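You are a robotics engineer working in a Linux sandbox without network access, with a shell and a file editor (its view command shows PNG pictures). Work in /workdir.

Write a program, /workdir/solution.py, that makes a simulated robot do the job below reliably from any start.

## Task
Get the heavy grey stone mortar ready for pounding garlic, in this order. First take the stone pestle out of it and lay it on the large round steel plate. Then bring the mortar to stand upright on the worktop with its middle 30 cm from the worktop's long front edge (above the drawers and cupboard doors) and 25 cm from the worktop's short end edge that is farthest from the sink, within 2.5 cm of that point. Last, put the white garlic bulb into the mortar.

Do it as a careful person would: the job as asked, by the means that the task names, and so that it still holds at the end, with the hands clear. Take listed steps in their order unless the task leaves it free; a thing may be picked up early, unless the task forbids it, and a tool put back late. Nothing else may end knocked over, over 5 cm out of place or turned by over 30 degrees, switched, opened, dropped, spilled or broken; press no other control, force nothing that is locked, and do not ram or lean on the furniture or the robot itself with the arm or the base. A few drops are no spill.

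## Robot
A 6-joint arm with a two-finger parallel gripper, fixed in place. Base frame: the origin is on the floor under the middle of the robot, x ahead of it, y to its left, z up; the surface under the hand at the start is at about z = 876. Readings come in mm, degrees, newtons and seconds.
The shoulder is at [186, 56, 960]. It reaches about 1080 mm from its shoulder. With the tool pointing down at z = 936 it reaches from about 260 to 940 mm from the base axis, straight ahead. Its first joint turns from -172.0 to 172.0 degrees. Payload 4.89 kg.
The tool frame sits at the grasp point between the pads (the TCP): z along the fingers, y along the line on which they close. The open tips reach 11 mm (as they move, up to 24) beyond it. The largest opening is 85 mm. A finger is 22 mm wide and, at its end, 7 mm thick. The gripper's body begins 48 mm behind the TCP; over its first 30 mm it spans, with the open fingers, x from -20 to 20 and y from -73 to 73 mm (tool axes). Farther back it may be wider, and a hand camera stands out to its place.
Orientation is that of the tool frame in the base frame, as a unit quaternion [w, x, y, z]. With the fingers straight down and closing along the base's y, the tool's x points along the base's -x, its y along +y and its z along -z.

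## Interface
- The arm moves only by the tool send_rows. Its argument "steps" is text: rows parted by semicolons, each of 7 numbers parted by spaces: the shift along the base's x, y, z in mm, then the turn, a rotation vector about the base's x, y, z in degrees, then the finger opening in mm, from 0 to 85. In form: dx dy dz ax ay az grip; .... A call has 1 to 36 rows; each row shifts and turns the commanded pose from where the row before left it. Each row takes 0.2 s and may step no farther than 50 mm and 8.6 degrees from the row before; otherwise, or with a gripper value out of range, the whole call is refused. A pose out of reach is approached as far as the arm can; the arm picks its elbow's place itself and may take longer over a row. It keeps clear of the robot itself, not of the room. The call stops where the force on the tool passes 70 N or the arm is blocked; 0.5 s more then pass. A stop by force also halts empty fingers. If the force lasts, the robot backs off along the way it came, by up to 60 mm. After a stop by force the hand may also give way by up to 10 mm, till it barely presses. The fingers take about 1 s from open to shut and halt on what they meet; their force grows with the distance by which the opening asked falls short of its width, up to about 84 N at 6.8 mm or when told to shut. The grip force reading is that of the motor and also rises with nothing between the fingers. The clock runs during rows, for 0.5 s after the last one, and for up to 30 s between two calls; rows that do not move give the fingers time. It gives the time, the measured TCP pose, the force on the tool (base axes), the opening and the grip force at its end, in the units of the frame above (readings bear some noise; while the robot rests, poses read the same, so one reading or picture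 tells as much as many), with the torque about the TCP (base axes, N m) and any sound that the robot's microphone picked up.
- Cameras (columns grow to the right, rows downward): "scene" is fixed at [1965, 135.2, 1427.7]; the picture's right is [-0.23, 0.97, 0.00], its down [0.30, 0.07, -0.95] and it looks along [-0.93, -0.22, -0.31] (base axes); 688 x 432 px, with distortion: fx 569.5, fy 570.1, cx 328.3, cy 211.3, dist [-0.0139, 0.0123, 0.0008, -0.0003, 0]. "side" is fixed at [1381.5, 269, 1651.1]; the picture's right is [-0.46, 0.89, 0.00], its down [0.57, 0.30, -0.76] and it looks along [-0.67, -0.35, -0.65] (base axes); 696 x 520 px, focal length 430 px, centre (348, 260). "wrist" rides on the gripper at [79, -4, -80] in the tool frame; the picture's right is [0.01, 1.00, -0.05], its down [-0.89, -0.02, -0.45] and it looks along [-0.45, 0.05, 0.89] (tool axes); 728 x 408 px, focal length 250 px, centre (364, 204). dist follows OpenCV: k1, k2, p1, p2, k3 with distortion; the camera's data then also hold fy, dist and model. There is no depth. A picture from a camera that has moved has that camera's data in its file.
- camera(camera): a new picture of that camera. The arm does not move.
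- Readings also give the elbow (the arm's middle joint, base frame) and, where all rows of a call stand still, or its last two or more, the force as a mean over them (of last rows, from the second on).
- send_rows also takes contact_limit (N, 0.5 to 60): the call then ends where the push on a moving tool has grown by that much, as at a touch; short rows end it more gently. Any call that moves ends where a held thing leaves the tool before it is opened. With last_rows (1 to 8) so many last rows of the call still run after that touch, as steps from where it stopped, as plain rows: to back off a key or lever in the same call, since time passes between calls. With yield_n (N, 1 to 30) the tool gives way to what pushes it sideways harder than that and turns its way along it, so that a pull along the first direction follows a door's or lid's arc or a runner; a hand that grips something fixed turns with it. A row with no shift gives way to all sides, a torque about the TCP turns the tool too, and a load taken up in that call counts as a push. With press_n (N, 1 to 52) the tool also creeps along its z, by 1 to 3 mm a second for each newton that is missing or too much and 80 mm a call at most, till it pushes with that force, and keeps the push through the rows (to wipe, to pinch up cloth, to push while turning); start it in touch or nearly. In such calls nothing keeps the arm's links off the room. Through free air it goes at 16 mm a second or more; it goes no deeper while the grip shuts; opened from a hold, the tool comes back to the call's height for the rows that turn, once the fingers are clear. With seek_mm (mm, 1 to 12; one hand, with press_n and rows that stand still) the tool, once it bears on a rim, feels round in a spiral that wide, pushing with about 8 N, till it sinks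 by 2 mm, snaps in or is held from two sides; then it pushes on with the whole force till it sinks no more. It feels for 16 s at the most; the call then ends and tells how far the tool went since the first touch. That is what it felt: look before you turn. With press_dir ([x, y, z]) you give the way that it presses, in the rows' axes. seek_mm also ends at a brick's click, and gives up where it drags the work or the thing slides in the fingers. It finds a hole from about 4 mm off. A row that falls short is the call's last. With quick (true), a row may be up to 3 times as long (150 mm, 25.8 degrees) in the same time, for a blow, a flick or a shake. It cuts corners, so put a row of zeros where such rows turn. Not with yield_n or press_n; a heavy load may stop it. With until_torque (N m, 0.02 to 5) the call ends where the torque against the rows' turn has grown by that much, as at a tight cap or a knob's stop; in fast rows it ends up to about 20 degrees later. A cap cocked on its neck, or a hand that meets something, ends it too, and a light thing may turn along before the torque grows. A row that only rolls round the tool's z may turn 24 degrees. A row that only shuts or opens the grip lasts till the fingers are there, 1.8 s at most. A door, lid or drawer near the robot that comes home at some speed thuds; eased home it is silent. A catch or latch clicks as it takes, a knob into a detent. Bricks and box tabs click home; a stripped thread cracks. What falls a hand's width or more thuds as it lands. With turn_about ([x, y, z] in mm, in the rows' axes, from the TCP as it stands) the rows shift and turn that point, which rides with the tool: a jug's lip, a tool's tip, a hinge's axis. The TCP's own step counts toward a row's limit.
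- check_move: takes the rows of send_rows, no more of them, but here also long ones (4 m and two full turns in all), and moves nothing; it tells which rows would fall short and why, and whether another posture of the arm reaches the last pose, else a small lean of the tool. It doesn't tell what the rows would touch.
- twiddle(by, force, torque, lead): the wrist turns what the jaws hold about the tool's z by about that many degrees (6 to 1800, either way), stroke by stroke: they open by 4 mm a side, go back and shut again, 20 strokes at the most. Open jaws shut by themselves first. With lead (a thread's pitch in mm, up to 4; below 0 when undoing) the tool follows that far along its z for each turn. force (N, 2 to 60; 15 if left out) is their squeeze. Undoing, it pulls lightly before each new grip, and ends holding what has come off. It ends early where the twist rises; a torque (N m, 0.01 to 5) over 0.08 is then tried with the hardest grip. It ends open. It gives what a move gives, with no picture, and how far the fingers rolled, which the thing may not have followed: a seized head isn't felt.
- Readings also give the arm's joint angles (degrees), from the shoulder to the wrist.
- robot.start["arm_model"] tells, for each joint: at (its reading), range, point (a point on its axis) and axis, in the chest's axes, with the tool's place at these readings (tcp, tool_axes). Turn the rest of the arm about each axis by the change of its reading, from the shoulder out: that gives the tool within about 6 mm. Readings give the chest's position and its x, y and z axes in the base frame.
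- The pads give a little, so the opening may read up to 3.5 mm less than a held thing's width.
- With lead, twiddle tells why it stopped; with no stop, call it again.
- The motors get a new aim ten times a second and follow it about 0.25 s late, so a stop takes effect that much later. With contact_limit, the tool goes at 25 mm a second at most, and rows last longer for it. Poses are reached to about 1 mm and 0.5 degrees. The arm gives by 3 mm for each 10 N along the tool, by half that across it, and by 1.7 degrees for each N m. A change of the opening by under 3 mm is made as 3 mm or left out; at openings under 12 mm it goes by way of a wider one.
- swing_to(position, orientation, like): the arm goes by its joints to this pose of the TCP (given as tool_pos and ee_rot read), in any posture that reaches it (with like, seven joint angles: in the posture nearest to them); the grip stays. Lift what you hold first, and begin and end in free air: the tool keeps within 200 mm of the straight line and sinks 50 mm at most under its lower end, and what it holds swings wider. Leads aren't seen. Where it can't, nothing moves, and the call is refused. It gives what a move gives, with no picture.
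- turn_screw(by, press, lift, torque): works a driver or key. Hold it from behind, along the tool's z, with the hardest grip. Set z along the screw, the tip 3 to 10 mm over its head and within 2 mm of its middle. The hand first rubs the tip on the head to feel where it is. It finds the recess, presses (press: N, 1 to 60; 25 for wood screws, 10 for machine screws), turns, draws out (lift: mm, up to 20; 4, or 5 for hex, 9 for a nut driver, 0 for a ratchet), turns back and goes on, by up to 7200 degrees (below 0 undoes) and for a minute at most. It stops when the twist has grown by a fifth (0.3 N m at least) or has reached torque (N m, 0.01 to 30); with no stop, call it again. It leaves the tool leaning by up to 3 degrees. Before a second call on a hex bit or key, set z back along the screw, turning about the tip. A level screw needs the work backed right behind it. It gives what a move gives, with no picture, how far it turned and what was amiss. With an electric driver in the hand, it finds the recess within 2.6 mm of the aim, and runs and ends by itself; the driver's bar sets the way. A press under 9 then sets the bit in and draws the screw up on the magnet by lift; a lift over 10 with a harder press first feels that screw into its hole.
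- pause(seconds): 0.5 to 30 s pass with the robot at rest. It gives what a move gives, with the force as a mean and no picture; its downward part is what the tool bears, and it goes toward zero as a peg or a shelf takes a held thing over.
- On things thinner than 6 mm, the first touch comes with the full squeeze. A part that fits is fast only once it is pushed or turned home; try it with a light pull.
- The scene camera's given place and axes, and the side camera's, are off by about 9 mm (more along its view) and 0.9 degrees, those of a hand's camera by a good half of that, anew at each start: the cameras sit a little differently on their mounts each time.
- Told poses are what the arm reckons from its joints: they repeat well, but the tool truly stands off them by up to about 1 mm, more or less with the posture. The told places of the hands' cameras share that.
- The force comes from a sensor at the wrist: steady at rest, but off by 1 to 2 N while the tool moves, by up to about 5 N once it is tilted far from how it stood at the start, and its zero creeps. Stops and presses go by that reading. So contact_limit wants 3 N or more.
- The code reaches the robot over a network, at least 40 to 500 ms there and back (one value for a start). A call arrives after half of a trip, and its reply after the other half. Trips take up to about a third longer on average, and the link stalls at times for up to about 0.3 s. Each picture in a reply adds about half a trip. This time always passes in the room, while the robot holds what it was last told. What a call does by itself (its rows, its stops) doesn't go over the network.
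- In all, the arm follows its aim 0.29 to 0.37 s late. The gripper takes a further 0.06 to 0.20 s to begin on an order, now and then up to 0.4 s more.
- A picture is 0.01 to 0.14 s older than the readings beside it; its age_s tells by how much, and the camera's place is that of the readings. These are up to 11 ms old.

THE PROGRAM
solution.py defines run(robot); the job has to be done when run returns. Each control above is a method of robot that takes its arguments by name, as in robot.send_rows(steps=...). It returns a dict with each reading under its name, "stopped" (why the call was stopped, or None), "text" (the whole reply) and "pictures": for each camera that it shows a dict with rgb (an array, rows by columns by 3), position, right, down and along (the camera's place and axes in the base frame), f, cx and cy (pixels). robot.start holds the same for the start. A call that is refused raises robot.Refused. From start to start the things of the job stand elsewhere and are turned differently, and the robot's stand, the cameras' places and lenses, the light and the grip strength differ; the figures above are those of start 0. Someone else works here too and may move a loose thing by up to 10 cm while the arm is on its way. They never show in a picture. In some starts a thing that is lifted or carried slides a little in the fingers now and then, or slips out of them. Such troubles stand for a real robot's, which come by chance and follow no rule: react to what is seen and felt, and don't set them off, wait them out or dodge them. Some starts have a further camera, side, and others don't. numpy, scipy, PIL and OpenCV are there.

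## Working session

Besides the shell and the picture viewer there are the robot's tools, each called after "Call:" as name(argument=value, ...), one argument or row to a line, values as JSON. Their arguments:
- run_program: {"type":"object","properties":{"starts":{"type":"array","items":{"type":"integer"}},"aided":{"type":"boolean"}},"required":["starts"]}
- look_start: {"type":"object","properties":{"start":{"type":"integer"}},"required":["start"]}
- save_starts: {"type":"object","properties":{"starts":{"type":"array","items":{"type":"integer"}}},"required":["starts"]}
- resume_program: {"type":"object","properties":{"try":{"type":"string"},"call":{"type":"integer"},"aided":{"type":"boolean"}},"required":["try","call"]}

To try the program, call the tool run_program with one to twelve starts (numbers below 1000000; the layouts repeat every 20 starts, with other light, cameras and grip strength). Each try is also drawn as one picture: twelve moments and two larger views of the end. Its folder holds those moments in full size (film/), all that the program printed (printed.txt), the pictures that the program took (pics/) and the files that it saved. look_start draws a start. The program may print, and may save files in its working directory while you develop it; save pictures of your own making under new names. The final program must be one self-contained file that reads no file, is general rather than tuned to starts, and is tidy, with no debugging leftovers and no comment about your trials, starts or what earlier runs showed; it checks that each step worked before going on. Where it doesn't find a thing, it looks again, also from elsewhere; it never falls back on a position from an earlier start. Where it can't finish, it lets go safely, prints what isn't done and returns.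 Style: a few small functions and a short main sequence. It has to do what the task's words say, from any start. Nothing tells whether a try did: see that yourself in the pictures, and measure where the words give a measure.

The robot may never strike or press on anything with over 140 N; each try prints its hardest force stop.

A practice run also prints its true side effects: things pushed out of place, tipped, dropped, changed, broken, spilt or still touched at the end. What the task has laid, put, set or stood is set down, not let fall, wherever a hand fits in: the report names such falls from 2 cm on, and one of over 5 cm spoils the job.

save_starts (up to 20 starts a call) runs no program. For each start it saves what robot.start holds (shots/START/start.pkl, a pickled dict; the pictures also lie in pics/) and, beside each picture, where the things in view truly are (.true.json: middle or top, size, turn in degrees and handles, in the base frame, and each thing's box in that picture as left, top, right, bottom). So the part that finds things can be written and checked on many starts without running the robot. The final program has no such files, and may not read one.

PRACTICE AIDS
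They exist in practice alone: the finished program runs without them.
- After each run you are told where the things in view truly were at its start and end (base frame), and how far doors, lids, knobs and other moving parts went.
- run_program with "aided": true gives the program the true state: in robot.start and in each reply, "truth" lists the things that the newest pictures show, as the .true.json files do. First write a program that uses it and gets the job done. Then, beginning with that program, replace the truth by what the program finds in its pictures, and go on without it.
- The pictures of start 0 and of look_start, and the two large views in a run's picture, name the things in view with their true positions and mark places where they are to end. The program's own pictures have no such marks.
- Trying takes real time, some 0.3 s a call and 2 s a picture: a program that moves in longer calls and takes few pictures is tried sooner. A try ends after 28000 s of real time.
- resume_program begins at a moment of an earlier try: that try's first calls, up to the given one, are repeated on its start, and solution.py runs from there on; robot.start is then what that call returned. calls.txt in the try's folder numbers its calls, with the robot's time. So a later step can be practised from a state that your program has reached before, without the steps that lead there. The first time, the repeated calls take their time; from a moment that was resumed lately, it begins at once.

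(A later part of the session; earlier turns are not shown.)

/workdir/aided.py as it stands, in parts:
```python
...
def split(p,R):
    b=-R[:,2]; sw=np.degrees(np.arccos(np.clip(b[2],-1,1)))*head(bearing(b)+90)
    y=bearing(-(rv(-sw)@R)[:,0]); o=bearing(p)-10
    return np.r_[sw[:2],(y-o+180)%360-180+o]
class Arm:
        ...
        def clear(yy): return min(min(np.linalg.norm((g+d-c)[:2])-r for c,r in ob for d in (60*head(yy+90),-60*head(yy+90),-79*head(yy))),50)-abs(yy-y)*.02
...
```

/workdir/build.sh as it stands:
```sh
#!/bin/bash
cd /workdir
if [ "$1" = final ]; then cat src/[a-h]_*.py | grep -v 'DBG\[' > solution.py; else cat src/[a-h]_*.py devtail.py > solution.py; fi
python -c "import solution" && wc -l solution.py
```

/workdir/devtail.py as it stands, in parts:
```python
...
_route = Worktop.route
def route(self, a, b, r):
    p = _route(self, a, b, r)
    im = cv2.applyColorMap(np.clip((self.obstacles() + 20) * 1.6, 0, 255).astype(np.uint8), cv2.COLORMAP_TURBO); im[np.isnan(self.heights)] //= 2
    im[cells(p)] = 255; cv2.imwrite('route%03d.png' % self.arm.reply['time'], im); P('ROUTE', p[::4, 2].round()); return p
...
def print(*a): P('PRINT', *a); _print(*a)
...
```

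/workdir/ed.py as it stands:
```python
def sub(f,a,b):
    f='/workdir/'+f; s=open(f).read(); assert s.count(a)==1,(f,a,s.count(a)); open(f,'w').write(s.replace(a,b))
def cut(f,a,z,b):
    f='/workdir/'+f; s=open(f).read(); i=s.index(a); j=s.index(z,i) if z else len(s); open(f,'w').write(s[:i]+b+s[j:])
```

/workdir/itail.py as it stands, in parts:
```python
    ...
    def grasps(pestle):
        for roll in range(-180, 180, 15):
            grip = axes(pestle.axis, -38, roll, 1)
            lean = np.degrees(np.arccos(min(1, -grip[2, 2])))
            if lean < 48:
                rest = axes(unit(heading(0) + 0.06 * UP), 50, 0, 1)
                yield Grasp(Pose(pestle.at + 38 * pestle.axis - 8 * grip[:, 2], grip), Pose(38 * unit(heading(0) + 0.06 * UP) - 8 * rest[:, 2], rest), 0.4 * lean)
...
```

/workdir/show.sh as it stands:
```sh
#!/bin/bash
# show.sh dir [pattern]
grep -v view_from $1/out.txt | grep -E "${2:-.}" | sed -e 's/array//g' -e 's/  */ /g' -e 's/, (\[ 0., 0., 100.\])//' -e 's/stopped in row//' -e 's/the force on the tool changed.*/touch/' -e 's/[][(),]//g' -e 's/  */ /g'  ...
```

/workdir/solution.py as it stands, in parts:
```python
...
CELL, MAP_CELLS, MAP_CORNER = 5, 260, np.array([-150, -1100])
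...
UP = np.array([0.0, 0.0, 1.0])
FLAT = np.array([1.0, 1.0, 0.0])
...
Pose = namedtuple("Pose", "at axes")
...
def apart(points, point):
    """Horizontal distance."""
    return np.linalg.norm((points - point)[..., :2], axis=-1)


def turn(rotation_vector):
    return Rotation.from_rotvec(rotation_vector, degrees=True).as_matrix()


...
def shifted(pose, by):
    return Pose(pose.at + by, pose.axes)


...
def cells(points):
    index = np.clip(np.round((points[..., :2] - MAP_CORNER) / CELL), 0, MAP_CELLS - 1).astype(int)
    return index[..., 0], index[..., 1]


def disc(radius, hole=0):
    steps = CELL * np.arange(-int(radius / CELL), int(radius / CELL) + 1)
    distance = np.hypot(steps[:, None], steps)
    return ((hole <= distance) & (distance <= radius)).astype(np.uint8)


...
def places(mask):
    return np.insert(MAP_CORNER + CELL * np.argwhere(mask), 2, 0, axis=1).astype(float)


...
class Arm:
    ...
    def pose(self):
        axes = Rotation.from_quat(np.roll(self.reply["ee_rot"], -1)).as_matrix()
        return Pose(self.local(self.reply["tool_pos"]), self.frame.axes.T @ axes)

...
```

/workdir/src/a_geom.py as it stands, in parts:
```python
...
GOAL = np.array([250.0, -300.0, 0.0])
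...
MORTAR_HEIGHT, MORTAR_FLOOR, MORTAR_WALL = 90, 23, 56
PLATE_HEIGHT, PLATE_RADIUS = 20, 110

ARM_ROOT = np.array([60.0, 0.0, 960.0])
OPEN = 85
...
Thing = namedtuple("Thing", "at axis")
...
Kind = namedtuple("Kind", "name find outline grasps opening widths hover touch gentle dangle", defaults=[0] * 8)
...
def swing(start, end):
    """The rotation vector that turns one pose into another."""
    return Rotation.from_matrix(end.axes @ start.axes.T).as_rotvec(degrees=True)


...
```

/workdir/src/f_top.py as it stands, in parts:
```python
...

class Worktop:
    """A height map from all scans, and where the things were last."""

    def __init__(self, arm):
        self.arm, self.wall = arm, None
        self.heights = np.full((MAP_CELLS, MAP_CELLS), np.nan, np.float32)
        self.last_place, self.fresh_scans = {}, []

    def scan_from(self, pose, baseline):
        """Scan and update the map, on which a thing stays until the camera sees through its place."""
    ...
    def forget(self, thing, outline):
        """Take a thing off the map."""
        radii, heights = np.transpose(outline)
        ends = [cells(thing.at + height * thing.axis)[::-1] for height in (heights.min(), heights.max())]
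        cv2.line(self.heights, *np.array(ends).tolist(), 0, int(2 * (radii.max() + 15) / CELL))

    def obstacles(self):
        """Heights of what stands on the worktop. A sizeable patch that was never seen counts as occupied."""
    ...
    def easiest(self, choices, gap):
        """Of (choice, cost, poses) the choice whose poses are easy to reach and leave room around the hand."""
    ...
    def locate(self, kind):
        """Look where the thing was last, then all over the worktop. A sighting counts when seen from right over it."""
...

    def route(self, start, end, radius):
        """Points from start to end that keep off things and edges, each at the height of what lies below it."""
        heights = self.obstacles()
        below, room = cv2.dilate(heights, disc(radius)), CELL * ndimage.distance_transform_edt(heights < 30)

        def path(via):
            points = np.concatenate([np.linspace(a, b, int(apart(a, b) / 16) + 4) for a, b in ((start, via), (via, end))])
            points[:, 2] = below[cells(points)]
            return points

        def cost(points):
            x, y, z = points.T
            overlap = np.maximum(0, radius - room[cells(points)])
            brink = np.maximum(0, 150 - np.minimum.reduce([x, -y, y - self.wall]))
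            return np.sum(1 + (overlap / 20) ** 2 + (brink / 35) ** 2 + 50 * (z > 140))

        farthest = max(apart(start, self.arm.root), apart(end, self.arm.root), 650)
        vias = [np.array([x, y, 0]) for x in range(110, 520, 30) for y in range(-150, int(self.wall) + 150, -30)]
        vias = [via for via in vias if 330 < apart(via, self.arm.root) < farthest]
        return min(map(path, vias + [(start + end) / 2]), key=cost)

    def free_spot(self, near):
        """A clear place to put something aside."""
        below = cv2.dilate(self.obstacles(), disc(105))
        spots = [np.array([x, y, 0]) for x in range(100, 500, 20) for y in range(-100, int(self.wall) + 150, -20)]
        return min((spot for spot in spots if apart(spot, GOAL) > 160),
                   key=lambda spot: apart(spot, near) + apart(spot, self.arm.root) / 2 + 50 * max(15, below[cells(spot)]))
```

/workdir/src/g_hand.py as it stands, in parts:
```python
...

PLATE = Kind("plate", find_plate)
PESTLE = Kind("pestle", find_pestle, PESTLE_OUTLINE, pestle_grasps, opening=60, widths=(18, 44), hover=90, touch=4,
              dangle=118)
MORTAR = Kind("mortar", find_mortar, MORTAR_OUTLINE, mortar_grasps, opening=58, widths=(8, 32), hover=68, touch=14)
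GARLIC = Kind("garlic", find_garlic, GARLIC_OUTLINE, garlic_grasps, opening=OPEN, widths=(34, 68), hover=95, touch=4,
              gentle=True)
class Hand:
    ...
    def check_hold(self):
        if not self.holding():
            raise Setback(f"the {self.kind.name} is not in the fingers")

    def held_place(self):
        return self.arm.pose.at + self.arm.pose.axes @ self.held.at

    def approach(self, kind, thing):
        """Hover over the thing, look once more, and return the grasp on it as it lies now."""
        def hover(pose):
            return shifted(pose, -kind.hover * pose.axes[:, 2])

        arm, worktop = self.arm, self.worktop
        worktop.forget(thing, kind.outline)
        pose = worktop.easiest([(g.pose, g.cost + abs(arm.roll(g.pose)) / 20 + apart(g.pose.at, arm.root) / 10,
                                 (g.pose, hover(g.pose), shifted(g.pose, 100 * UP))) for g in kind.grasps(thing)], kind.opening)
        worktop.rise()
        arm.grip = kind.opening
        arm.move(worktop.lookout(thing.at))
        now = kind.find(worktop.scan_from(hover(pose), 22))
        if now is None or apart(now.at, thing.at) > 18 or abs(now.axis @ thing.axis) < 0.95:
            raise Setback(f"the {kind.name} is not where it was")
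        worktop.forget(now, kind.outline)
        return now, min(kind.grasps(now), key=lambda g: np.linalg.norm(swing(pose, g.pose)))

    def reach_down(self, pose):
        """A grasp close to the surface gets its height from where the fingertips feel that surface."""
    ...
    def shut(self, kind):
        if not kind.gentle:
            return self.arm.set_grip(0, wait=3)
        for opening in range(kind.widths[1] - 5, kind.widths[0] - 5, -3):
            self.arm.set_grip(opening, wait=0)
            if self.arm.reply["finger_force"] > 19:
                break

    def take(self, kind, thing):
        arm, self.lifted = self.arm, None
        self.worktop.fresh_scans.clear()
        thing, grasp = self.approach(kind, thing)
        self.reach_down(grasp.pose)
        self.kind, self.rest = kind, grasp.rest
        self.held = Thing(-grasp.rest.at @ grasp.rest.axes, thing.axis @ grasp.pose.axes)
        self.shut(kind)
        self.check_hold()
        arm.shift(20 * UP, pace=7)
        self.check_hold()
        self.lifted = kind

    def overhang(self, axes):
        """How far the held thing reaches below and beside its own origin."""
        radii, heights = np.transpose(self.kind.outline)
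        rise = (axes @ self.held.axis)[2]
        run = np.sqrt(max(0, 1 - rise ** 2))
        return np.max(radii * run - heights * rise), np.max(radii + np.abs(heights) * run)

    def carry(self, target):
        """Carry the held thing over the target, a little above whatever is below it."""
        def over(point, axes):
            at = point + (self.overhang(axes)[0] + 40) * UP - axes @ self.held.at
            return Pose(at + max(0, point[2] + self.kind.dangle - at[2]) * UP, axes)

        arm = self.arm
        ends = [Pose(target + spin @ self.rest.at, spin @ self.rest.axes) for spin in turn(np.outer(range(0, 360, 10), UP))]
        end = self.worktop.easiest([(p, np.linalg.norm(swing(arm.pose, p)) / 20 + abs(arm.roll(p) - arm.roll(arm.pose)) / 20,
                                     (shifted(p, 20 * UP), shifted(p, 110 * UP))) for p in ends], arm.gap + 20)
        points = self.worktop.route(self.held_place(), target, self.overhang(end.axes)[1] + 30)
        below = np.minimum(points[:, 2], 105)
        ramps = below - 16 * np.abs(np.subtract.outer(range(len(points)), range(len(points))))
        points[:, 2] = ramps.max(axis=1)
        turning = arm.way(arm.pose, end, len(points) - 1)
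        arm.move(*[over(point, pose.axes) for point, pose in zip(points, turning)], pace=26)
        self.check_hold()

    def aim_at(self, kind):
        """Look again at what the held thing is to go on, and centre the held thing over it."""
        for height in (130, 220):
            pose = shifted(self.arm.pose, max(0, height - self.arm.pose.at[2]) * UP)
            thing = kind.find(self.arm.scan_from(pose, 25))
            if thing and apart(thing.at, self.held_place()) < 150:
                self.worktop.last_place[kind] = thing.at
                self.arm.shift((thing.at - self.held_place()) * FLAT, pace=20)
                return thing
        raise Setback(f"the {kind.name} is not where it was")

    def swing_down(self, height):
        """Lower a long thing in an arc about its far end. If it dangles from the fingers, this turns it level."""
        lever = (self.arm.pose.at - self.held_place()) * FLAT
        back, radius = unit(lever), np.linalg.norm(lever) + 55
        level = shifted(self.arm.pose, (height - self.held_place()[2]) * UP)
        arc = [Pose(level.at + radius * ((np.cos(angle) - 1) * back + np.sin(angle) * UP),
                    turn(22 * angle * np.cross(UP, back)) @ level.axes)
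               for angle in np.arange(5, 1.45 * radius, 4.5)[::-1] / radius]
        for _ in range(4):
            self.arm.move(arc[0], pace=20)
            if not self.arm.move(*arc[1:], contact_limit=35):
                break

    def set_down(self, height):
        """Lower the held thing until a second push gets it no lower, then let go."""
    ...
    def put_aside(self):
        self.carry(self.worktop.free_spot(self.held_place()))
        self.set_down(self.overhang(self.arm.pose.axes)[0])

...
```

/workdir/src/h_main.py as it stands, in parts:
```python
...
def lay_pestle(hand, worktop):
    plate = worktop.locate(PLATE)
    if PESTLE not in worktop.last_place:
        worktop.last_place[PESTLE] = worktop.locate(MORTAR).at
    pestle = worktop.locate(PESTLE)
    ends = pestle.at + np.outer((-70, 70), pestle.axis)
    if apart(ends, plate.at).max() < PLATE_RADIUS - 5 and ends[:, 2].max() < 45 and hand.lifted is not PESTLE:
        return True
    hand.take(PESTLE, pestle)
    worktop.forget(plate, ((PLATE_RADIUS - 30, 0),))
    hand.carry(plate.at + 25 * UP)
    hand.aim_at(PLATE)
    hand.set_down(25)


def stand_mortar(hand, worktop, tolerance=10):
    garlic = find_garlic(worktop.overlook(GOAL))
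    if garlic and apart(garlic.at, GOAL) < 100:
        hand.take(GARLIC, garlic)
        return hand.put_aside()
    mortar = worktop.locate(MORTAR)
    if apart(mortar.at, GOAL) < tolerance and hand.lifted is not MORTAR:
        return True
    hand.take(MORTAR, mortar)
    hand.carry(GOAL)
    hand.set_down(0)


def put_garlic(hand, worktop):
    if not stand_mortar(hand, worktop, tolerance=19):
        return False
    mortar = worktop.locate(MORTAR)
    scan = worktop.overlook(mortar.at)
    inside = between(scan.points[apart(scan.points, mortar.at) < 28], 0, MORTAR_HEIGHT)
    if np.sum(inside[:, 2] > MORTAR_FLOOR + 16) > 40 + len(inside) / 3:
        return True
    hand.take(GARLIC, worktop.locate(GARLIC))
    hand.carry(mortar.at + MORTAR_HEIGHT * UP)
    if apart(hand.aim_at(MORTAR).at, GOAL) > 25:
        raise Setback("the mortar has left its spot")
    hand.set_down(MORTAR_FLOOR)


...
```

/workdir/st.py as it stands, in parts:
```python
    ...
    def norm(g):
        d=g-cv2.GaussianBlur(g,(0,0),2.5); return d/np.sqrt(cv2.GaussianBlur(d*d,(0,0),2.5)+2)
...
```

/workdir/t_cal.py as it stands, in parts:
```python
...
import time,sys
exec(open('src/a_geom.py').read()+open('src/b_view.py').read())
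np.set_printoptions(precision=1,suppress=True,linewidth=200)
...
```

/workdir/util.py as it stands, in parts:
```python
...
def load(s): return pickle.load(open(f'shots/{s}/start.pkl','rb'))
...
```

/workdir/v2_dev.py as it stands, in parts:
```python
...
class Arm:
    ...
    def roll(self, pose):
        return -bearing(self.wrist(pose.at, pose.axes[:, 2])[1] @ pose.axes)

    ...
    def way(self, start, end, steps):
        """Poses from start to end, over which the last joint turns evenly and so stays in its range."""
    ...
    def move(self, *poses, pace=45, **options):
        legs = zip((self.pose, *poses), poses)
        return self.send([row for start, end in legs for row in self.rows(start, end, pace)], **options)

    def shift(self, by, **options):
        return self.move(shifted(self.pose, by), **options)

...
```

View /workdir/v/a.png

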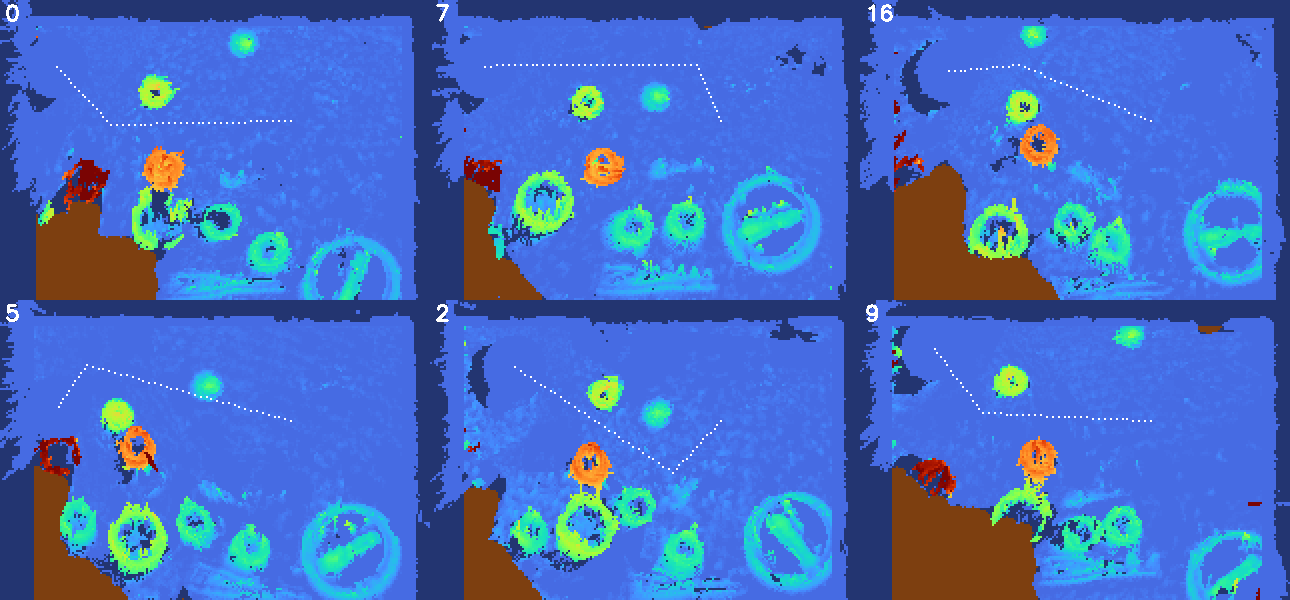

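```bash
cd /workdir && cp solution.py v3_dev.py && ./show.sh runs/024_start9 | grep -B3 -A2 -iE "passed|limit|70" | grep -iE -B2 -A1 "force|passed" | cut -c1-150 | head -12; grep -n -i "stop" runs/024_start9/calls.txt | head -5
python - <<'EOF'
from ed import sub, cut
cut('src/f_top.py','    def route(self, start, end, radius):','    def free_spot','''    def route(self, start, end):
        """Points from start to end that go round things and keep off the edges, each at the height of what is below."""
        heights = self.obstacles()
        below = np.maximum(cv2.dilate(heights, disc(73)), cv2.dilate(heights, disc(120)) - 80)
        room = CELL * ndimage.distance_transform_edt(heights < 25)
        grid = places(heights >= 0).reshape(MAP_CELLS, MAP_CELLS, 3)
        brink = np.minimum.reduce([grid[..., 0], -grid[..., 1], grid[..., 1] - self.wall - 40,
                                   apart(grid, self.arm.root) - 310])
        cost = 1 + (below / 18) ** 2 + (np.maximum(0, 120 - room) / 30) ** 2 + (np.maximum(0, 170 - brink) / 60) ** 4
        to_go = np.full(heights.shape, np.inf)
        for _ in range(100):
            to_go = cv2.erode(to_go, disc(21)) + cost
            to_go[cells(end)] = 0
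        points = [start]
        while apart(points[-1], end) > 25 or len(points) < 3:
            near = apart(grid, grid[cells(points[-1])]) <= 21
            points.append(grid[near][to_go[near].argmin()])
        points = np.array([start, *ndimage.gaussian_filter1d(points + [end], 1, axis=0, mode="nearest"), end])
        points[:, 2] = below[cells(points)]
        return points

''')
cut('src/g_hand.py','    def swing_down(self, height):','        for _ in range(4):','''    def swing_down(self, height):
        """Lower a long thing in an arc about its far end. If it dangles from the fingers, this turns it level."""
        lever = (self.arm.pose.at - self.held_place()) * FLAT
        level = shifted(self.arm.pose, (height - self.held_place()[2]) * UP)
        arc = [Pose(level.at + 2.2 * (np.cos(angle) - 1) * lever + 95 * np.sin(angle) * UP,
                    turn(angle / 2 * np.cross(UP, lever)) @ level.axes) for angle in np.linspace(1.45, 0.05, 30)]
''')
sub('src/g_hand.py','''self.worktop.route(self.held_place(), target, self.overhang(end.axes)[1] + 30)''','''self.worktop.route(self.held_place(), target)''')
sub('devtail.py','''def route(self, a, b, r):
    p = _route(self, a, b, r)
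''','''def route(self, a, b):
    p = _route(self, a, b)
    pickle.dump((self.heights.astype(np.float16), a, b, self.wall, self.arm.root), open('map%03d.pkl' % self.arm.reply['time'], 'wb'))
''')
EOF
./build.sh
cat > t_route.py <<'EOF'
import cv2, glob, numpy as np, re, sys, time, types
import solution as S
lut=cv2.applyColorMap(np.arange(256,dtype=np.uint8)[None],cv2.COLORMAP_TURBO)[0].astype(int)
from scipy.spatial import cKDTree
T=cKDTree(lut)
which=sys.argv[1]
ims=[]
for d in sorted(glob.glob('runs/018*')+glob.glob('runs/019*')+glob.glob('runs/020*'),key=lambda d:int(d.split('start')[1])):
    L=open(d+'/out.txt').read().split('\n')
    key={'mortar':'STEP stand_mortar','pestle':'STEP lay_pestle','garlic':'STEP put_garlic'}[which]
    i=[k for k,l in enumerate(L) if key in l][0]
    j=[k for k,l in enumerate(L) if 'ROUTE' in l and k>i][0]
    n=sum('ROUTE' in l for l in L[:j])
    def last(name):
        l=[l for l in L[:j] if l.startswith('FIND '+name) and 'None' not in l][-1]
        return np.array([float(x) for x in re.findall(r'-?\d+\.\d*',l)[:3]])
    im=cv2.imread(sorted(glob.glob(d+'/route*.png'))[n])
    dist,v=T.query(im.reshape(-1,3)); h=(v/1.6-20).reshape(im.shape[:2]).astype(np.float32); h[dist.reshape(h.shape)>0]=np.nan
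    l=[l for l in L if 'SURVEY' in l][-1]; x=[float(x) for x in re.findall(r'-?\d+\.\d*',l)]
    axes=S.turn(x[3]*S.UP); at=np.array(x[:3])-axes@S.GOAL
    arm=types.SimpleNamespace(root=(S.ARM_ROOT-at)@axes)
    w=S.Worktop(arm); w.heights=h; w.wall=x[4]
    t=time.time(); p=S._route(w,last(which),last('plate') if which=='pestle' else S.GOAL)
    print(d[5:],'%.1fs'%(time.time()-t),'n',len(p),'max',p[:,2].max(),'n>30',(p[:,2]>30).sum(),'minx %.0f'%p[:,0].min(),'root %.0f'%S.apart(p,arm.root).min())
    o=cv2.applyColorMap(np.clip((w.obstacles()+20)*1.6,0,255).astype(np.uint8),cv2.COLORMAP_TURBO)
    o=cv2.resize(o[20:170,15:225],None,fx=1.5,fy=1.5,interpolation=cv2.INTER_NEAREST)
    for q in p:
        r,c=(q[:2]-S.MAP_CORNER)/5; cv2.circle(o,(int((c-15+.5)*1.5),int((r-20+.5)*1.5)),2,(255,255,255) if q[2]<=30 else (0,0,0),-1)
    cv2.putText(o,d.split('start')[1],(280,20),0,0.6,(255,255,255),2); ims.append(o)
while len(ims)%4: ims.append(ims[0]*0)
cv2.imwrite('v/a.png',np.vstack([np.hstack(ims[k:k+4]) for k in range(0,len(ims),4)]))
EOF
python t_route.py mortar
```

```text
930 solution.py
018_start0 0.1s n 38 max 12.0 n>30 0 minx 65 root 440
019_start1 0.1s n 34 max 25.0 n>30 0 minx 57 root 439
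020_start2 0.1s n 34 max 6.0 n>30 0 minx 67 root 436
019_start3 0.1s n 36 max 23.0 n>30 0 minx 82 root 525
019_start4 0.1s n 38 max 15.0 n>30 0 minx 65 root 425
020_start5 0.1s n 37 max 25.0 n>30 0 minx 105 root 515
020_start6 0.1s n 38 max 45.0 n>30 2 minx 55 root 447
019_start7 0.1s n 37 max 40.0 n>30 6 minx 91 root 378
019_start8 0.1s n 46 max 66.0 n>30 11 minx 62 root 529
020_start9 0.1s n 35 max 95.0 n>30 10 minx 161 root 495
019_start10 0.1s n 36 max 66.0 n>30 10 minx 128 root 470
020_start11 0.1s n 35 max 35.0 n>30 2 minx 124 root 482
020_start12 0.1s n 37 max 10.0 n>30 0 minx 66 root 416
020_start13 0.1s n 33 max 5.0 n>30 0 minx 56 root 470
020_start15 0.1s n 30 max 10.0 n>30 0 minx 128 root 482
020_start16 0.1s n 31 max 45.0 n>30 5 minx 106 root 456
020_start17 0.1s n 36 max 35.0 n>30 1 minx 60 root 406
020_start18 0.1s n 38 max 93.0 n>30 2 minx 67 root 486
020_start19 0.1s n 37 max 77.0 n>30 10 minx 102 root 435
```

View /workdir/v/a.png

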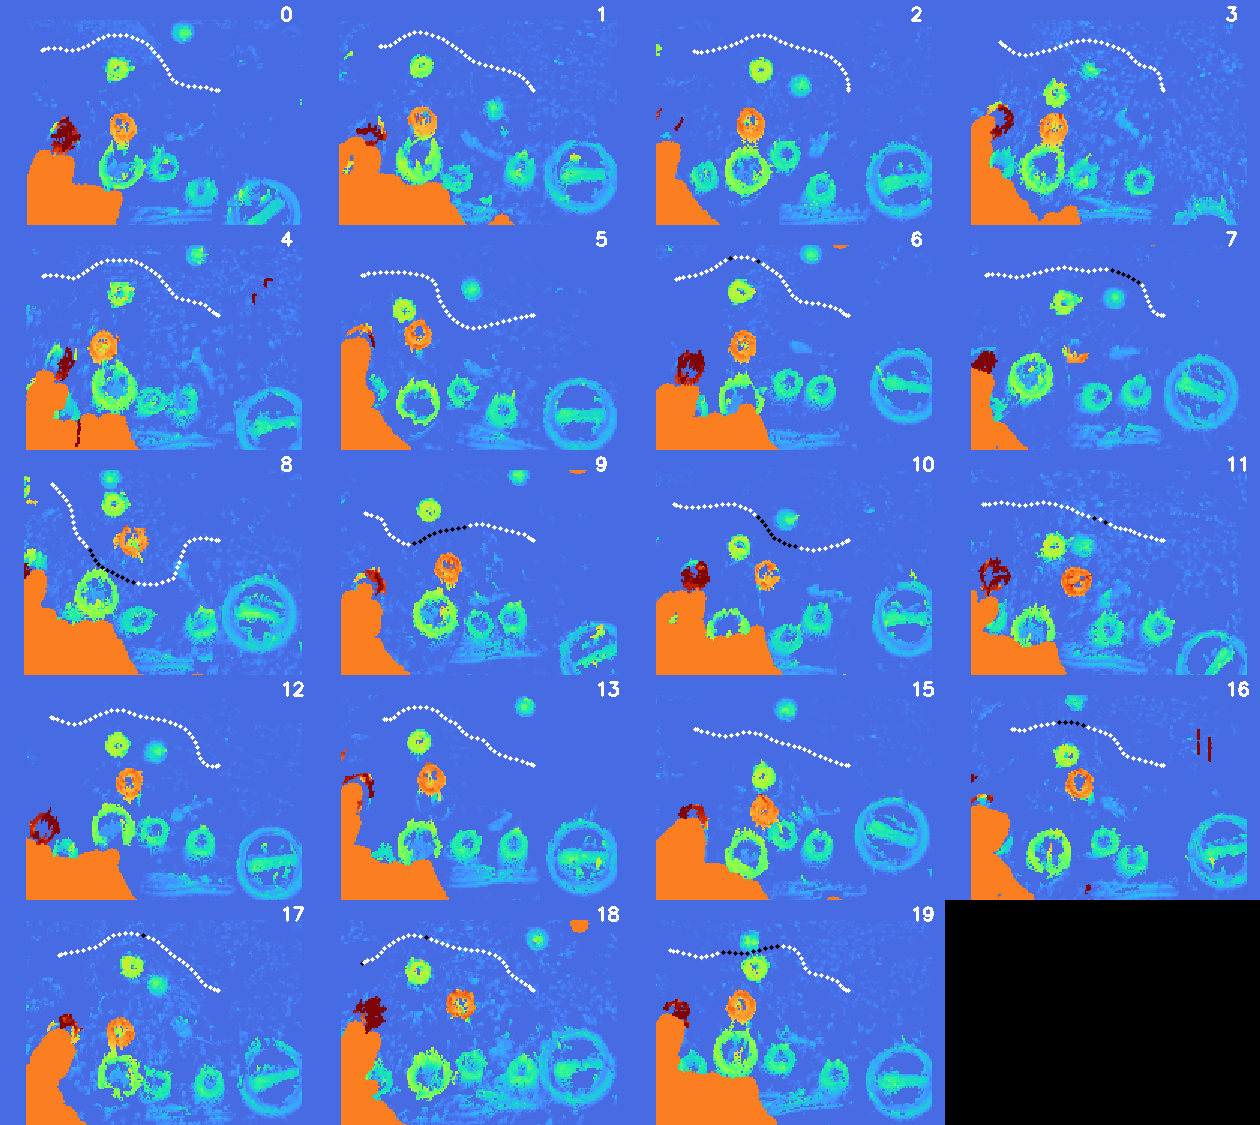

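```bash
cd /workdir && python - <<'EOF'
from ed import sub, cut
sub('src/a_geom.py','''PLATE_HEIGHT, PLATE_RADIUS = 20, 110
''','''PLATE_HEIGHT, PLATE_RADIUS = 20, 110
LOAD_OUTLINE = ((52, 0), (58, 15), (63, 30), (69, 50), (120, 80))  # holds a carried thing and the hand
''')
cut('src/f_top.py','    def route(self, start, end):','    def free_spot','''    def route(self, start, end, margin):
        """Points from start to end that go round things and keep off the edges, each just high enough for a load."""
        heights = self.obstacles()
        below = np.max([cv2.dilate(heights, disc(radius)) - height for radius, height in LOAD_OUTLINE], axis=0)
        room = CELL * ndimage.distance_transform_edt(heights < 25)
        grid = places(heights >= 0).reshape(MAP_CELLS, MAP_CELLS, 3)
        x, y = grid[..., 0], grid[..., 1]
        brink = np.min([x, -y, y - self.wall - 40, apart(grid, self.arm.root) - 310], axis=0)
        cost = 1 + (below / 15) ** 2 + np.maximum(0, 4 - room / 30) ** 2 + np.maximum(0, (margin - brink) / 60) ** 4
        points = cheapest_path(cost, start, end)
        points[:, 2] = below[cells(points)]
        return points

''')
sub('src/f_top.py','''class Worktop:
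''','''def cheapest_path(cost, start, end, step=21):
    to_go, points = np.full(cost.shape, np.inf), [start]
    for _ in range(100):
        to_go = cv2.erode(to_go, disc(step)) + cost
        to_go[cells(end)] = 0
    steps = places(disc(step)) - places(disc(step)).mean(axis=0)
    while to_go[cells(points[-1])] > 0:
        points.append(min(points[-1] + steps, key=lambda point: to_go[cells(point)]))
    return np.array([start, *ndimage.gaussian_filter1d(points, 0.8, axis=0, mode="nearest"), end])


class Worktop:
''')
sub('src/g_hand.py','''PLATE = Kind(''','''def rest_poses(rest, target, step):
    """The ways in which the tool can stand when it has set a thing down on the target."""
    return [Pose(target + spin @ rest.at, spin @ rest.axes) for spin in turn(np.outer(range(0, 360, step), UP))]


PLATE = Kind(''')
cut('src/g_hand.py','    def approach(self, kind, thing):','        worktop.rise()','''    def approach(self, kind, thing, target):
        """Hover over the thing, look once more, and return the grasp on it as it lies now."""
        def hover(pose):
            return shifted(pose, -kind.hover * pose.axes[:, 2])

        def choice(grasp):
            pose, strain = grasp.pose, min(map(arm.strain, rest_poses(grasp.rest, target + 130 * UP, 30)))
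            cost = grasp.cost + 4 * strain + abs(arm.roll(pose)) / 20 + apart(pose.at, arm.root) / 10
            return pose, cost, (pose, hover(pose), shifted(pose, 100 * UP))

        arm, worktop = self.arm, self.worktop
        worktop.forget(thing, kind.outline)
        pose = worktop.easiest(map(choice, kind.grasps(thing)), kind.opening)
''')
cut('src/g_hand.py','    def take(self, kind, thing):','    def aim_at','''    def bring(self, kind, thing, target):
        """Take a thing and carry it over the target."""
        self.lifted = None
        self.worktop.fresh_scans.clear()
        thing, grasp = self.approach(kind, thing, target)
        self.reach_down(grasp.pose)
        self.kind, self.rest = kind, grasp.rest
        self.held = Thing(-grasp.rest.at @ grasp.rest.axes, thing.axis @ grasp.pose.axes)
        self.shut(kind)
        self.check_hold()
        self.arm.shift(15 * UP, pace=6)
        self.check_hold()
        self.lifted = kind
        self.carry(target)

    def depth(self, axes):
        """How far the held thing reaches below its own origin."""
        radii, heights = np.transpose(self.kind.outline)
        rise = (axes @ self.held.axis)[2]
        return np.max(radii * np.sqrt(max(0, 1 - rise ** 2)) - heights * rise)

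    def carry(self, target):
        """Carry the held thing over the target, as low as what lies below it allows."""
        def choice(end):
            turning = np.linalg.norm(swing(arm.pose, end)) + abs(arm.roll(end) - arm.roll(arm.pose))
            return end, turning / 20, (shifted(end, 20 * UP), shifted(end, 130 * UP))

        def over(point, axes):
            at = point + (self.depth(axes) + 8 + point[2] / 5) * UP - axes @ self.held.at
            return Pose(at + max(0, point[2] + self.kind.dangle - at[2]) * UP, axes)

        arm = self.arm
        end = self.worktop.easiest(map(choice, rest_poses(self.rest, target, 10)), arm.gap + 20)
        points = self.worktop.route(self.held_place(), target, margin=175 + self.kind.dangle / 2)
        steps_apart = np.abs(np.subtract.outer(range(len(points)), range(len(points))))
        points[:, 2] = np.max(np.minimum(points[:, 2], 105) - 20 * np.maximum(0, steps_apart - 1), axis=1)
        turning = arm.way(arm.pose, end, len(points) - 1)
        arm.move(*[over(point, pose.axes) for point, pose in zip(points, turning)], pace=32)
        self.check_hold()

''')
sub('src/g_hand.py','self.set_down(self.overhang(self.arm.pose.axes)[0])','self.set_down(self.depth(self.arm.pose.axes))')
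sub('src/h_main.py','''    hand.take(PESTLE, pestle)
    worktop.forget(plate, ((PLATE_RADIUS - 30, 0),))
    hand.carry(plate.at + 25 * UP)
''','''    worktop.forget(plate, ((PLATE_RADIUS - 30, 0),))
    hand.bring(PESTLE, pestle, plate.at + 25 * UP)
''')
sub('src/h_main.py','''        hand.take(GARLIC, garlic)
        return hand.put_aside()
''','''        hand.bring(GARLIC, garlic, worktop.free_spot(garlic.at))
        return hand.set_down(0)
''')
sub('src/h_main.py','''    hand.take(MORTAR, mortar)
    hand.carry(GOAL)
''','''    hand.bring(MORTAR, mortar, GOAL)
''')
sub('src/h_main.py','''    hand.take(GARLIC, worktop.locate(GARLIC))
    hand.carry(mortar.at + MORTAR_HEIGHT * UP)
''','''    hand.bring(GARLIC, worktop.locate(GARLIC), mortar.at + MORTAR_HEIGHT * UP)
''')
sub('devtail.py','''def route(self, a, b):
    p = _route(self, a, b)''','''def route(self, a, b, margin):
    p = _route(self, a, b, margin)''')
sub('t_route.py',"else S.GOAL)","else S.GOAL,234 if which=='pestle' else 175)")
EOF
./build.sh; python t_route.py mortar | awk '{printf "%s %s/%s x%s; ", $1,$6,$8,$10}'; echo; python t_route.py pestle| awk '{printf "%s n%s x%s r%s; ", $1,$4,$10,$12}'
```

```text
942 solution.py
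Still running in the background as job /tmp/bash_jobs.1000/cc655269ccc4 (pid 4657).
```

View /workdir/v/a.png

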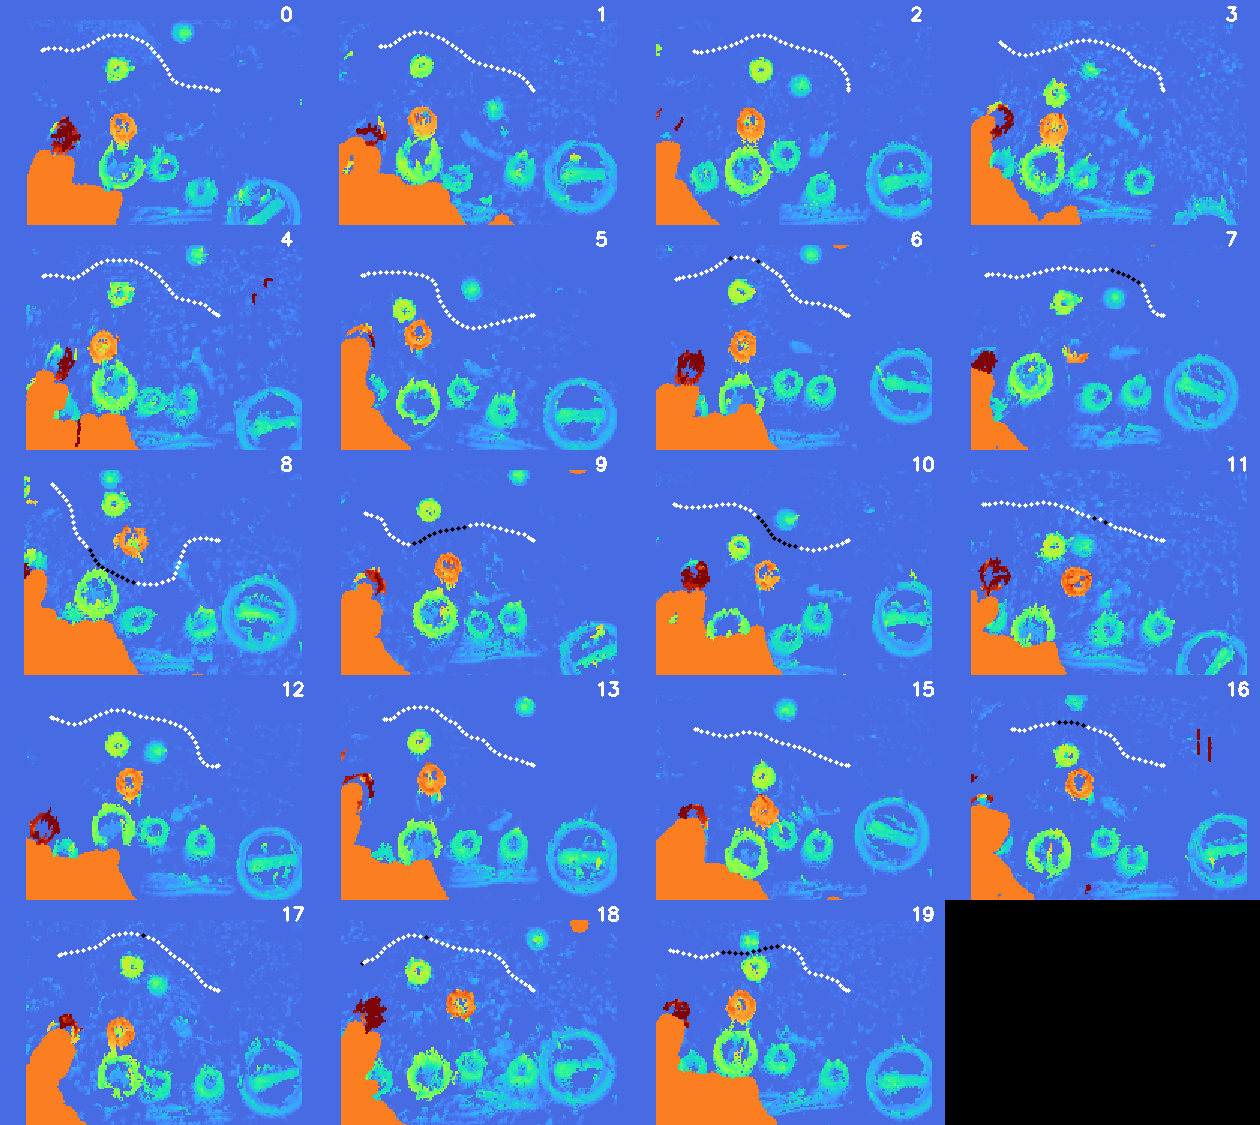

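```bash
cd /workdir && kill -- -$(cat /tmp/bash_jobs.1000/cc655269ccc4/pid); python - <<'EOF'
from ed import sub, cut
cut('src/f_top.py','def cheapest_path','class Worktop:','''def cheapest_path(cost, start, end, most_steps=100):
    """A smooth path across the map, in steps of about 20 mm."""
    stride, to_go = disc(21), np.full(cost.shape, np.inf)
    for _ in range(most_steps):
        to_go = cv2.erode(to_go, stride) + cost
        to_go[cells(end)] = 0
    steps, points = places(stride) - places(stride).mean(axis=0), [CELL * np.round(start / CELL)]
    while to_go[cells(points[-1])] > 0 and len(points) < most_steps:
        points.append(min(points[-1] + steps, key=lambda point: to_go[cells(point)]))
    return np.array([start, *ndimage.gaussian_filter1d(points, 0.8, axis=0, mode="nearest"), end])


''')
EOF
./build.sh; timeout 100 python t_route.py mortar | awk '{printf "%s %s/%s x%s; ", $1,$6,$8,$10}'; echo; timeout 100 python t_route.py pestle| awk '{printf "%s n%s x%s r%s; ", $1,$4,$10,$12}'
```

```text
943 solution.py
018_start0 13.0/0 x80; 019_start1 11.0/0 x71; 020_start2 10.0/0 x76; 019_start3 21.0/0 x91; 019_start4 25.0/0 x73; 020_start5 25.0/0 x110; 020_start6 20.0/0 x68; 019_start7 63.0/4 x115; 019_start8 68.0/9 x62; 020_start9 55.0/10 x161; 019_start10 35.0/6 x126; 020_start11 16.0/0 x126; 020_start12 13.0/0 x76; 020_start13 21.0/0 x71; 020_start15 3.0/0 x128; 020_start16 20.0/0 x110; 020_start17 35.0/7 x131; 020_start18 59.0/1 x75; 020_start19 77.0/9 x103; 
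018_start0 n57 x124 r517; 019_start1 n52 x138 r478; 020_start2 n48 x143 r599; 019_start3 n57 x105 r629; 019_start4 n53 x130 r506; 020_start5 n51 x140 r585; 020_start6 n50 x154 r524; 019_start7 n50 x146 r520; 019_start8 n56 x84 r563; 020_start9 n57 x88 r520; 019_start10 n54 x150 r536; 020_start11 n57 x153 r484; 020_start12 n53 x103 r548; 020_start13 n58 x80 r564; 020_start15 n49 x154 r497; 020_start16 n52 x111 r467; 020_start17 n49 x136 r512; 020_start18 n48 x90 r508; 020_start19 n50 x111 r502; 
```

View /workdir/v/a.png

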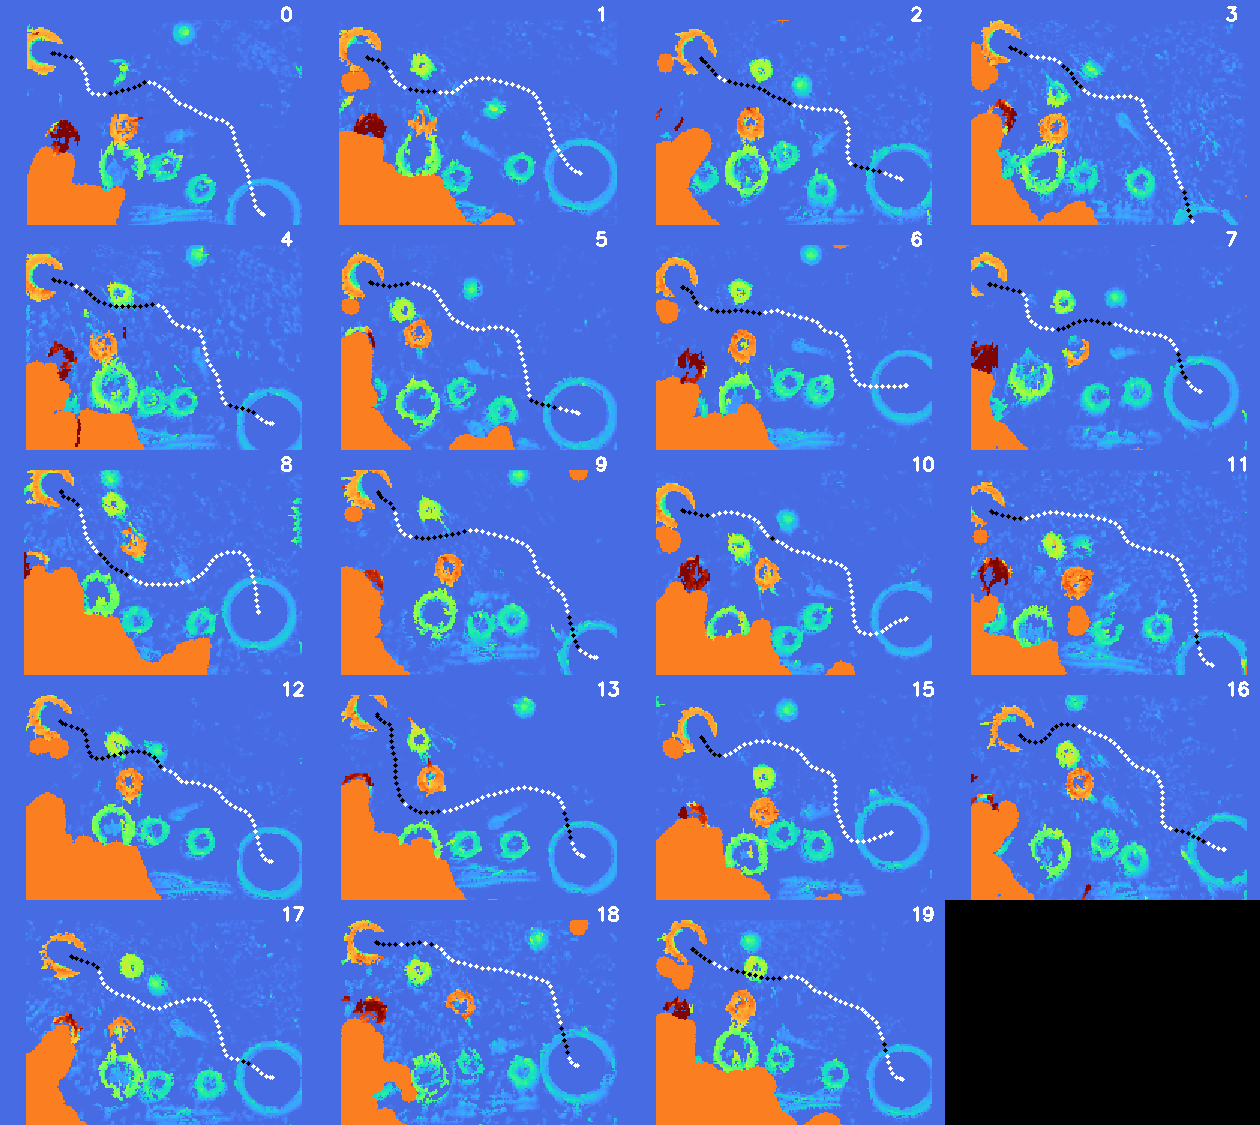

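```bash
cd /workdir && grep -v -E "s (send_rows|camera)$" runs/024_start9/calls.txt | head; ./show.sh runs/024_start9 | grep -B3 -A3 "test drop garlic" | cut -c1-130; ./show.sh runs/024_start3 'set_down' | cut -c1-100 | head; for s in 2 3 9 14 16; do echo S$s; ./show.sh runs/024_start$s | grep -E "FIND pestle|left the tool; the co|test drop pestle" | grep -v -E "PRINT Setback: [0-9]|None" | grep -A1 -E "left the|test drop" | grep -v '^--' | cut -c1-62; done
```

```text
ROUTE 6. 6. 106. 106. 106.
 dropping t 455.5 n 16 153. -321.3 175.8 lean 0 J6 11.0 str 440 F -1.1 -0.3 -0.5 gap 57.6 30.2 
 set_grip t 459.9 n 3 212.9 -308. 176.1 lean 1 J6 13.0 str 481 F -1.2 0.7 0.7 gap 0.0 25.0 
PRINT Setback: test drop garlic 19/26 213. -308. 176.
STEP put_garlic
 rise t 461.4 n 4 188.7 -300.3 340.1 lean 1 J6 -12.1 str 587 F -1.2 0.5 0.2 gap 84.8 0.0 
FIND mortar scan 27 248.2 -299.7 0. score 884.0
 set_down t 176.8 n 10 396.8 -218.3 38.9 lean 3 J6 -1.1 str 532 F 1.0 0.4 -0.8 gap 26.5 62.7 2: touc
 set_down t 240.3 n 9 196. -98.6 34.6 lean 2 J6 3.8 str 318 F 0.4 0.0 -2.1 gap 26.5 62.4 3: touch
 set_down t 474.7 n 9 474.8 -139.9 27. lean 2 J6 -11.1 str 570 F 0.4 -0.1 -2.4 gap 27.5 62.6 5: touc
 set_down t 476.0 n 7 474.8 -140. 27. lean 2 J6 -11.1 str 570 F 0.4 0.4 -1.8 gap 27.5 62.0 3: touch
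 set_down t 533.9 n 9 476.4 -138.3 29.6 lean 2 J6 -10.4 str 571 F 0.2 -0.6 -0.7 gap 26.8 62.6 5: tou
 set_down t 535.2 n 7 476.3 -138.6 29.5 lean 2 J6 -10.5 str 570 F -0.6 0.2 -0.1 gap 26.8 62.8 3: tou
S2
PRINT Setback: test drop pestle 56/64 509. -127. 158.
FIND pestle scan 8 534.3 -301. 17.6 81.4 58. -2.8 score 429.0
S3
 dropping t 111.9 n 46 178.4 -300.2 134.4 lean 32 J6 -141.5 st
FIND pestle scan 8 198.1 -319.1 17.1 5.7 99.8 -3.4 score 553.0
 carry t 298.5 n 28 335.8 -99.4 148.1 lean 0 J6 -14.8 str 500 
FIND pestle scan 17 338.5 -101.5 16.6 -93.8 34.8 -1.8 score 44
 carry t 335.6 n 42 337.3 -102.7 126.9 lean 2 J6 -14.4 str 483
FIND pestle scan 20 346.5 -104.7 16. -92.7 37.4 -2.7 score 527
 carry t 384.0 n 25 448.3 -206.7 142.1 lean 0 J6 -13.2 str 623
FIND pestle scan 23 483.6 -204.4 15.8 -93. 36.7 -3.2 score 418
 carry t 420.9 n 27 484.8 -196.3 129.1 lean 2 J6 -12.6 str 637
FIND pestle scan 26 484.1 -204.4 16.2 -92.6 37.4 -4.3 score 46
 carry t 580.6 n 43 528.7 -168.4 159. lean 1 J6 -10.9 str 682 
S9
PRINT Setback: test drop pestle 24/78 118. -521. 197.
FIND pestle scan 6 158.3 -539.1 17.4 -84.7 -53.1 -1.5 score 48
S14
PRINT Setback: test drop pestle 28/79 119. -426. 218.
FIND pestle scan 8 213.6 -414. 15.9 69.5 71.7 -6.1 score 332.0
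S16
PRINT Setback: test drop pestle 55/69 431. -160. 164.
FIND pestle scan 6 338.9 -184.4 16.5 6.9 99.7 -2.9 score 460.0
```

```bash
cd /workdir && grep -h "stopped" runs/024_start9/out.txt | sed -e 's/  */ /g' -e 's/J6.*F/F/' | cut -c1-190; cat runs/024_start9/calls.txt | awk '{d=$2-p; p=$2; if (d>5 && $2>440) print}' | head -3; tail -42 runs/024_start9/calls.txt | head -26 | tr '\n' ';'
```

```text
 reach_down t 126.0 n 11 [ 152.2 -542.3 21. ] lean 8 F [-0.4, 0.1, 1.3] gap 60.2 0.1 stopped in row 4: the force on the tool changed by as much a 
 set_down t 164.5 n 9 [ 283.6 -134.5 28.1] lean 8 F [-0.9, 1.0, -1.9] gap 27.2 30.4 stopped in row 5: the force on the tool changed by as much a 
 set_down t 165.6 n 7 [ 283.6 -135.2 28.1] lean 8 F [-1.5, 0.8, -2.1] gap 27.2 30.5 stopped in row 2: the force on the tool changed by as much a 
 reach_down t 200.8 n 11 [ 283.7 -136.1 20. ] lean 2 F [-0.4, 0.6, 0.9] gap 60.5 0.0 stopped in row 5: the force on the tool changed by as much a 
 set_down t 227.6 n 9 [396.5 -97.4 28.3] lean 2 F [-0.5, 0.2, -1.7] gap 28.2 30.8 stopped in row 5: the force on the tool changed by as much a 
 set_down t 228.8 n 7 [396.7 -97.5 28.4] lean 2 F [-0.5, 0.4, -2.0] gap 28.2 31.2 stopped in row 3: the force on the tool changed by as much a 
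 reach_down t 265.0 n 11 [396.6 -95.6 22.7] lean 32 F [-1.7, -0.8, 1.8] gap 60.5 0.2 stopped in row 4: the force on the tool changed by as much a 
 set_down t 296.9 n 9 [636.9 -87.8 32. ] lean 32 F [-1.8, -0.3, -1.1] gap 30.1 31.1 stopped in row 5: the force on the tool changed by as much a 
 set_down t 298.1 n 7 [636.5 -87.9 32. ] lean 32 F [-2.4, -0.3, -1.3] gap 30.1 30.5 stopped in row 3: the force on the tool changed by as much a 
 set_down t 359.7 n 21 [ 117. -403.4 105.7] lean 10 F [-0.2, 0.4, 1.3] gap 14.1 30.5 stopped in row 4: the force on the tool changed by as much a 
 set_down t 401.1 n 22 [ 194.2 -295.5 61.1] lean 11 F [-1.6, 0.4, -10.3] gap 17.9 30.6 stopped in row 18: the force on the tool changed by as much 
 set_down t 402.5 n 8 [ 194. -294.8 61. ] lean 11 F [-1.2, 0.1, -9.7] gap 17.9 30.2 stopped in row 4: the force on the tool changed by as much a 
 reach_down t 440.6 n 11 [ 32.4 -348.7 11.5] lean 0 F [-1.2, 0.0, 1.7] gap 85.1 0.4 stopped in row 9: the force on the tool changed by as much a 
254 418.7 s camera;255 419.8 s send_rows;256 419.9 s camera;257 423.2 s send_rows;258 423.4 s camera;259 424.6 s send_rows;260 424.7 s camera;261 425.8 s send_rows;262 425.9 s camera;263 428.2 s send_rows;264 430.2 s send_rows;265 430.3 s camera;266 431.3 s send_rows;267 431.5 s camera;268 432.5 s send_rows;269 432.6 s camera;270 438.1 s send_rows;271 440.6 s send_rows;272 441.5 s send_rows;273 442.9 s send_rows;274 444.5 s send_rows;275 446.1 s send_rows;276 447.3 s send_rows;277 448.5 s send_rows;278 450.1 s send_rows;279 451.5 s send_rows;
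```

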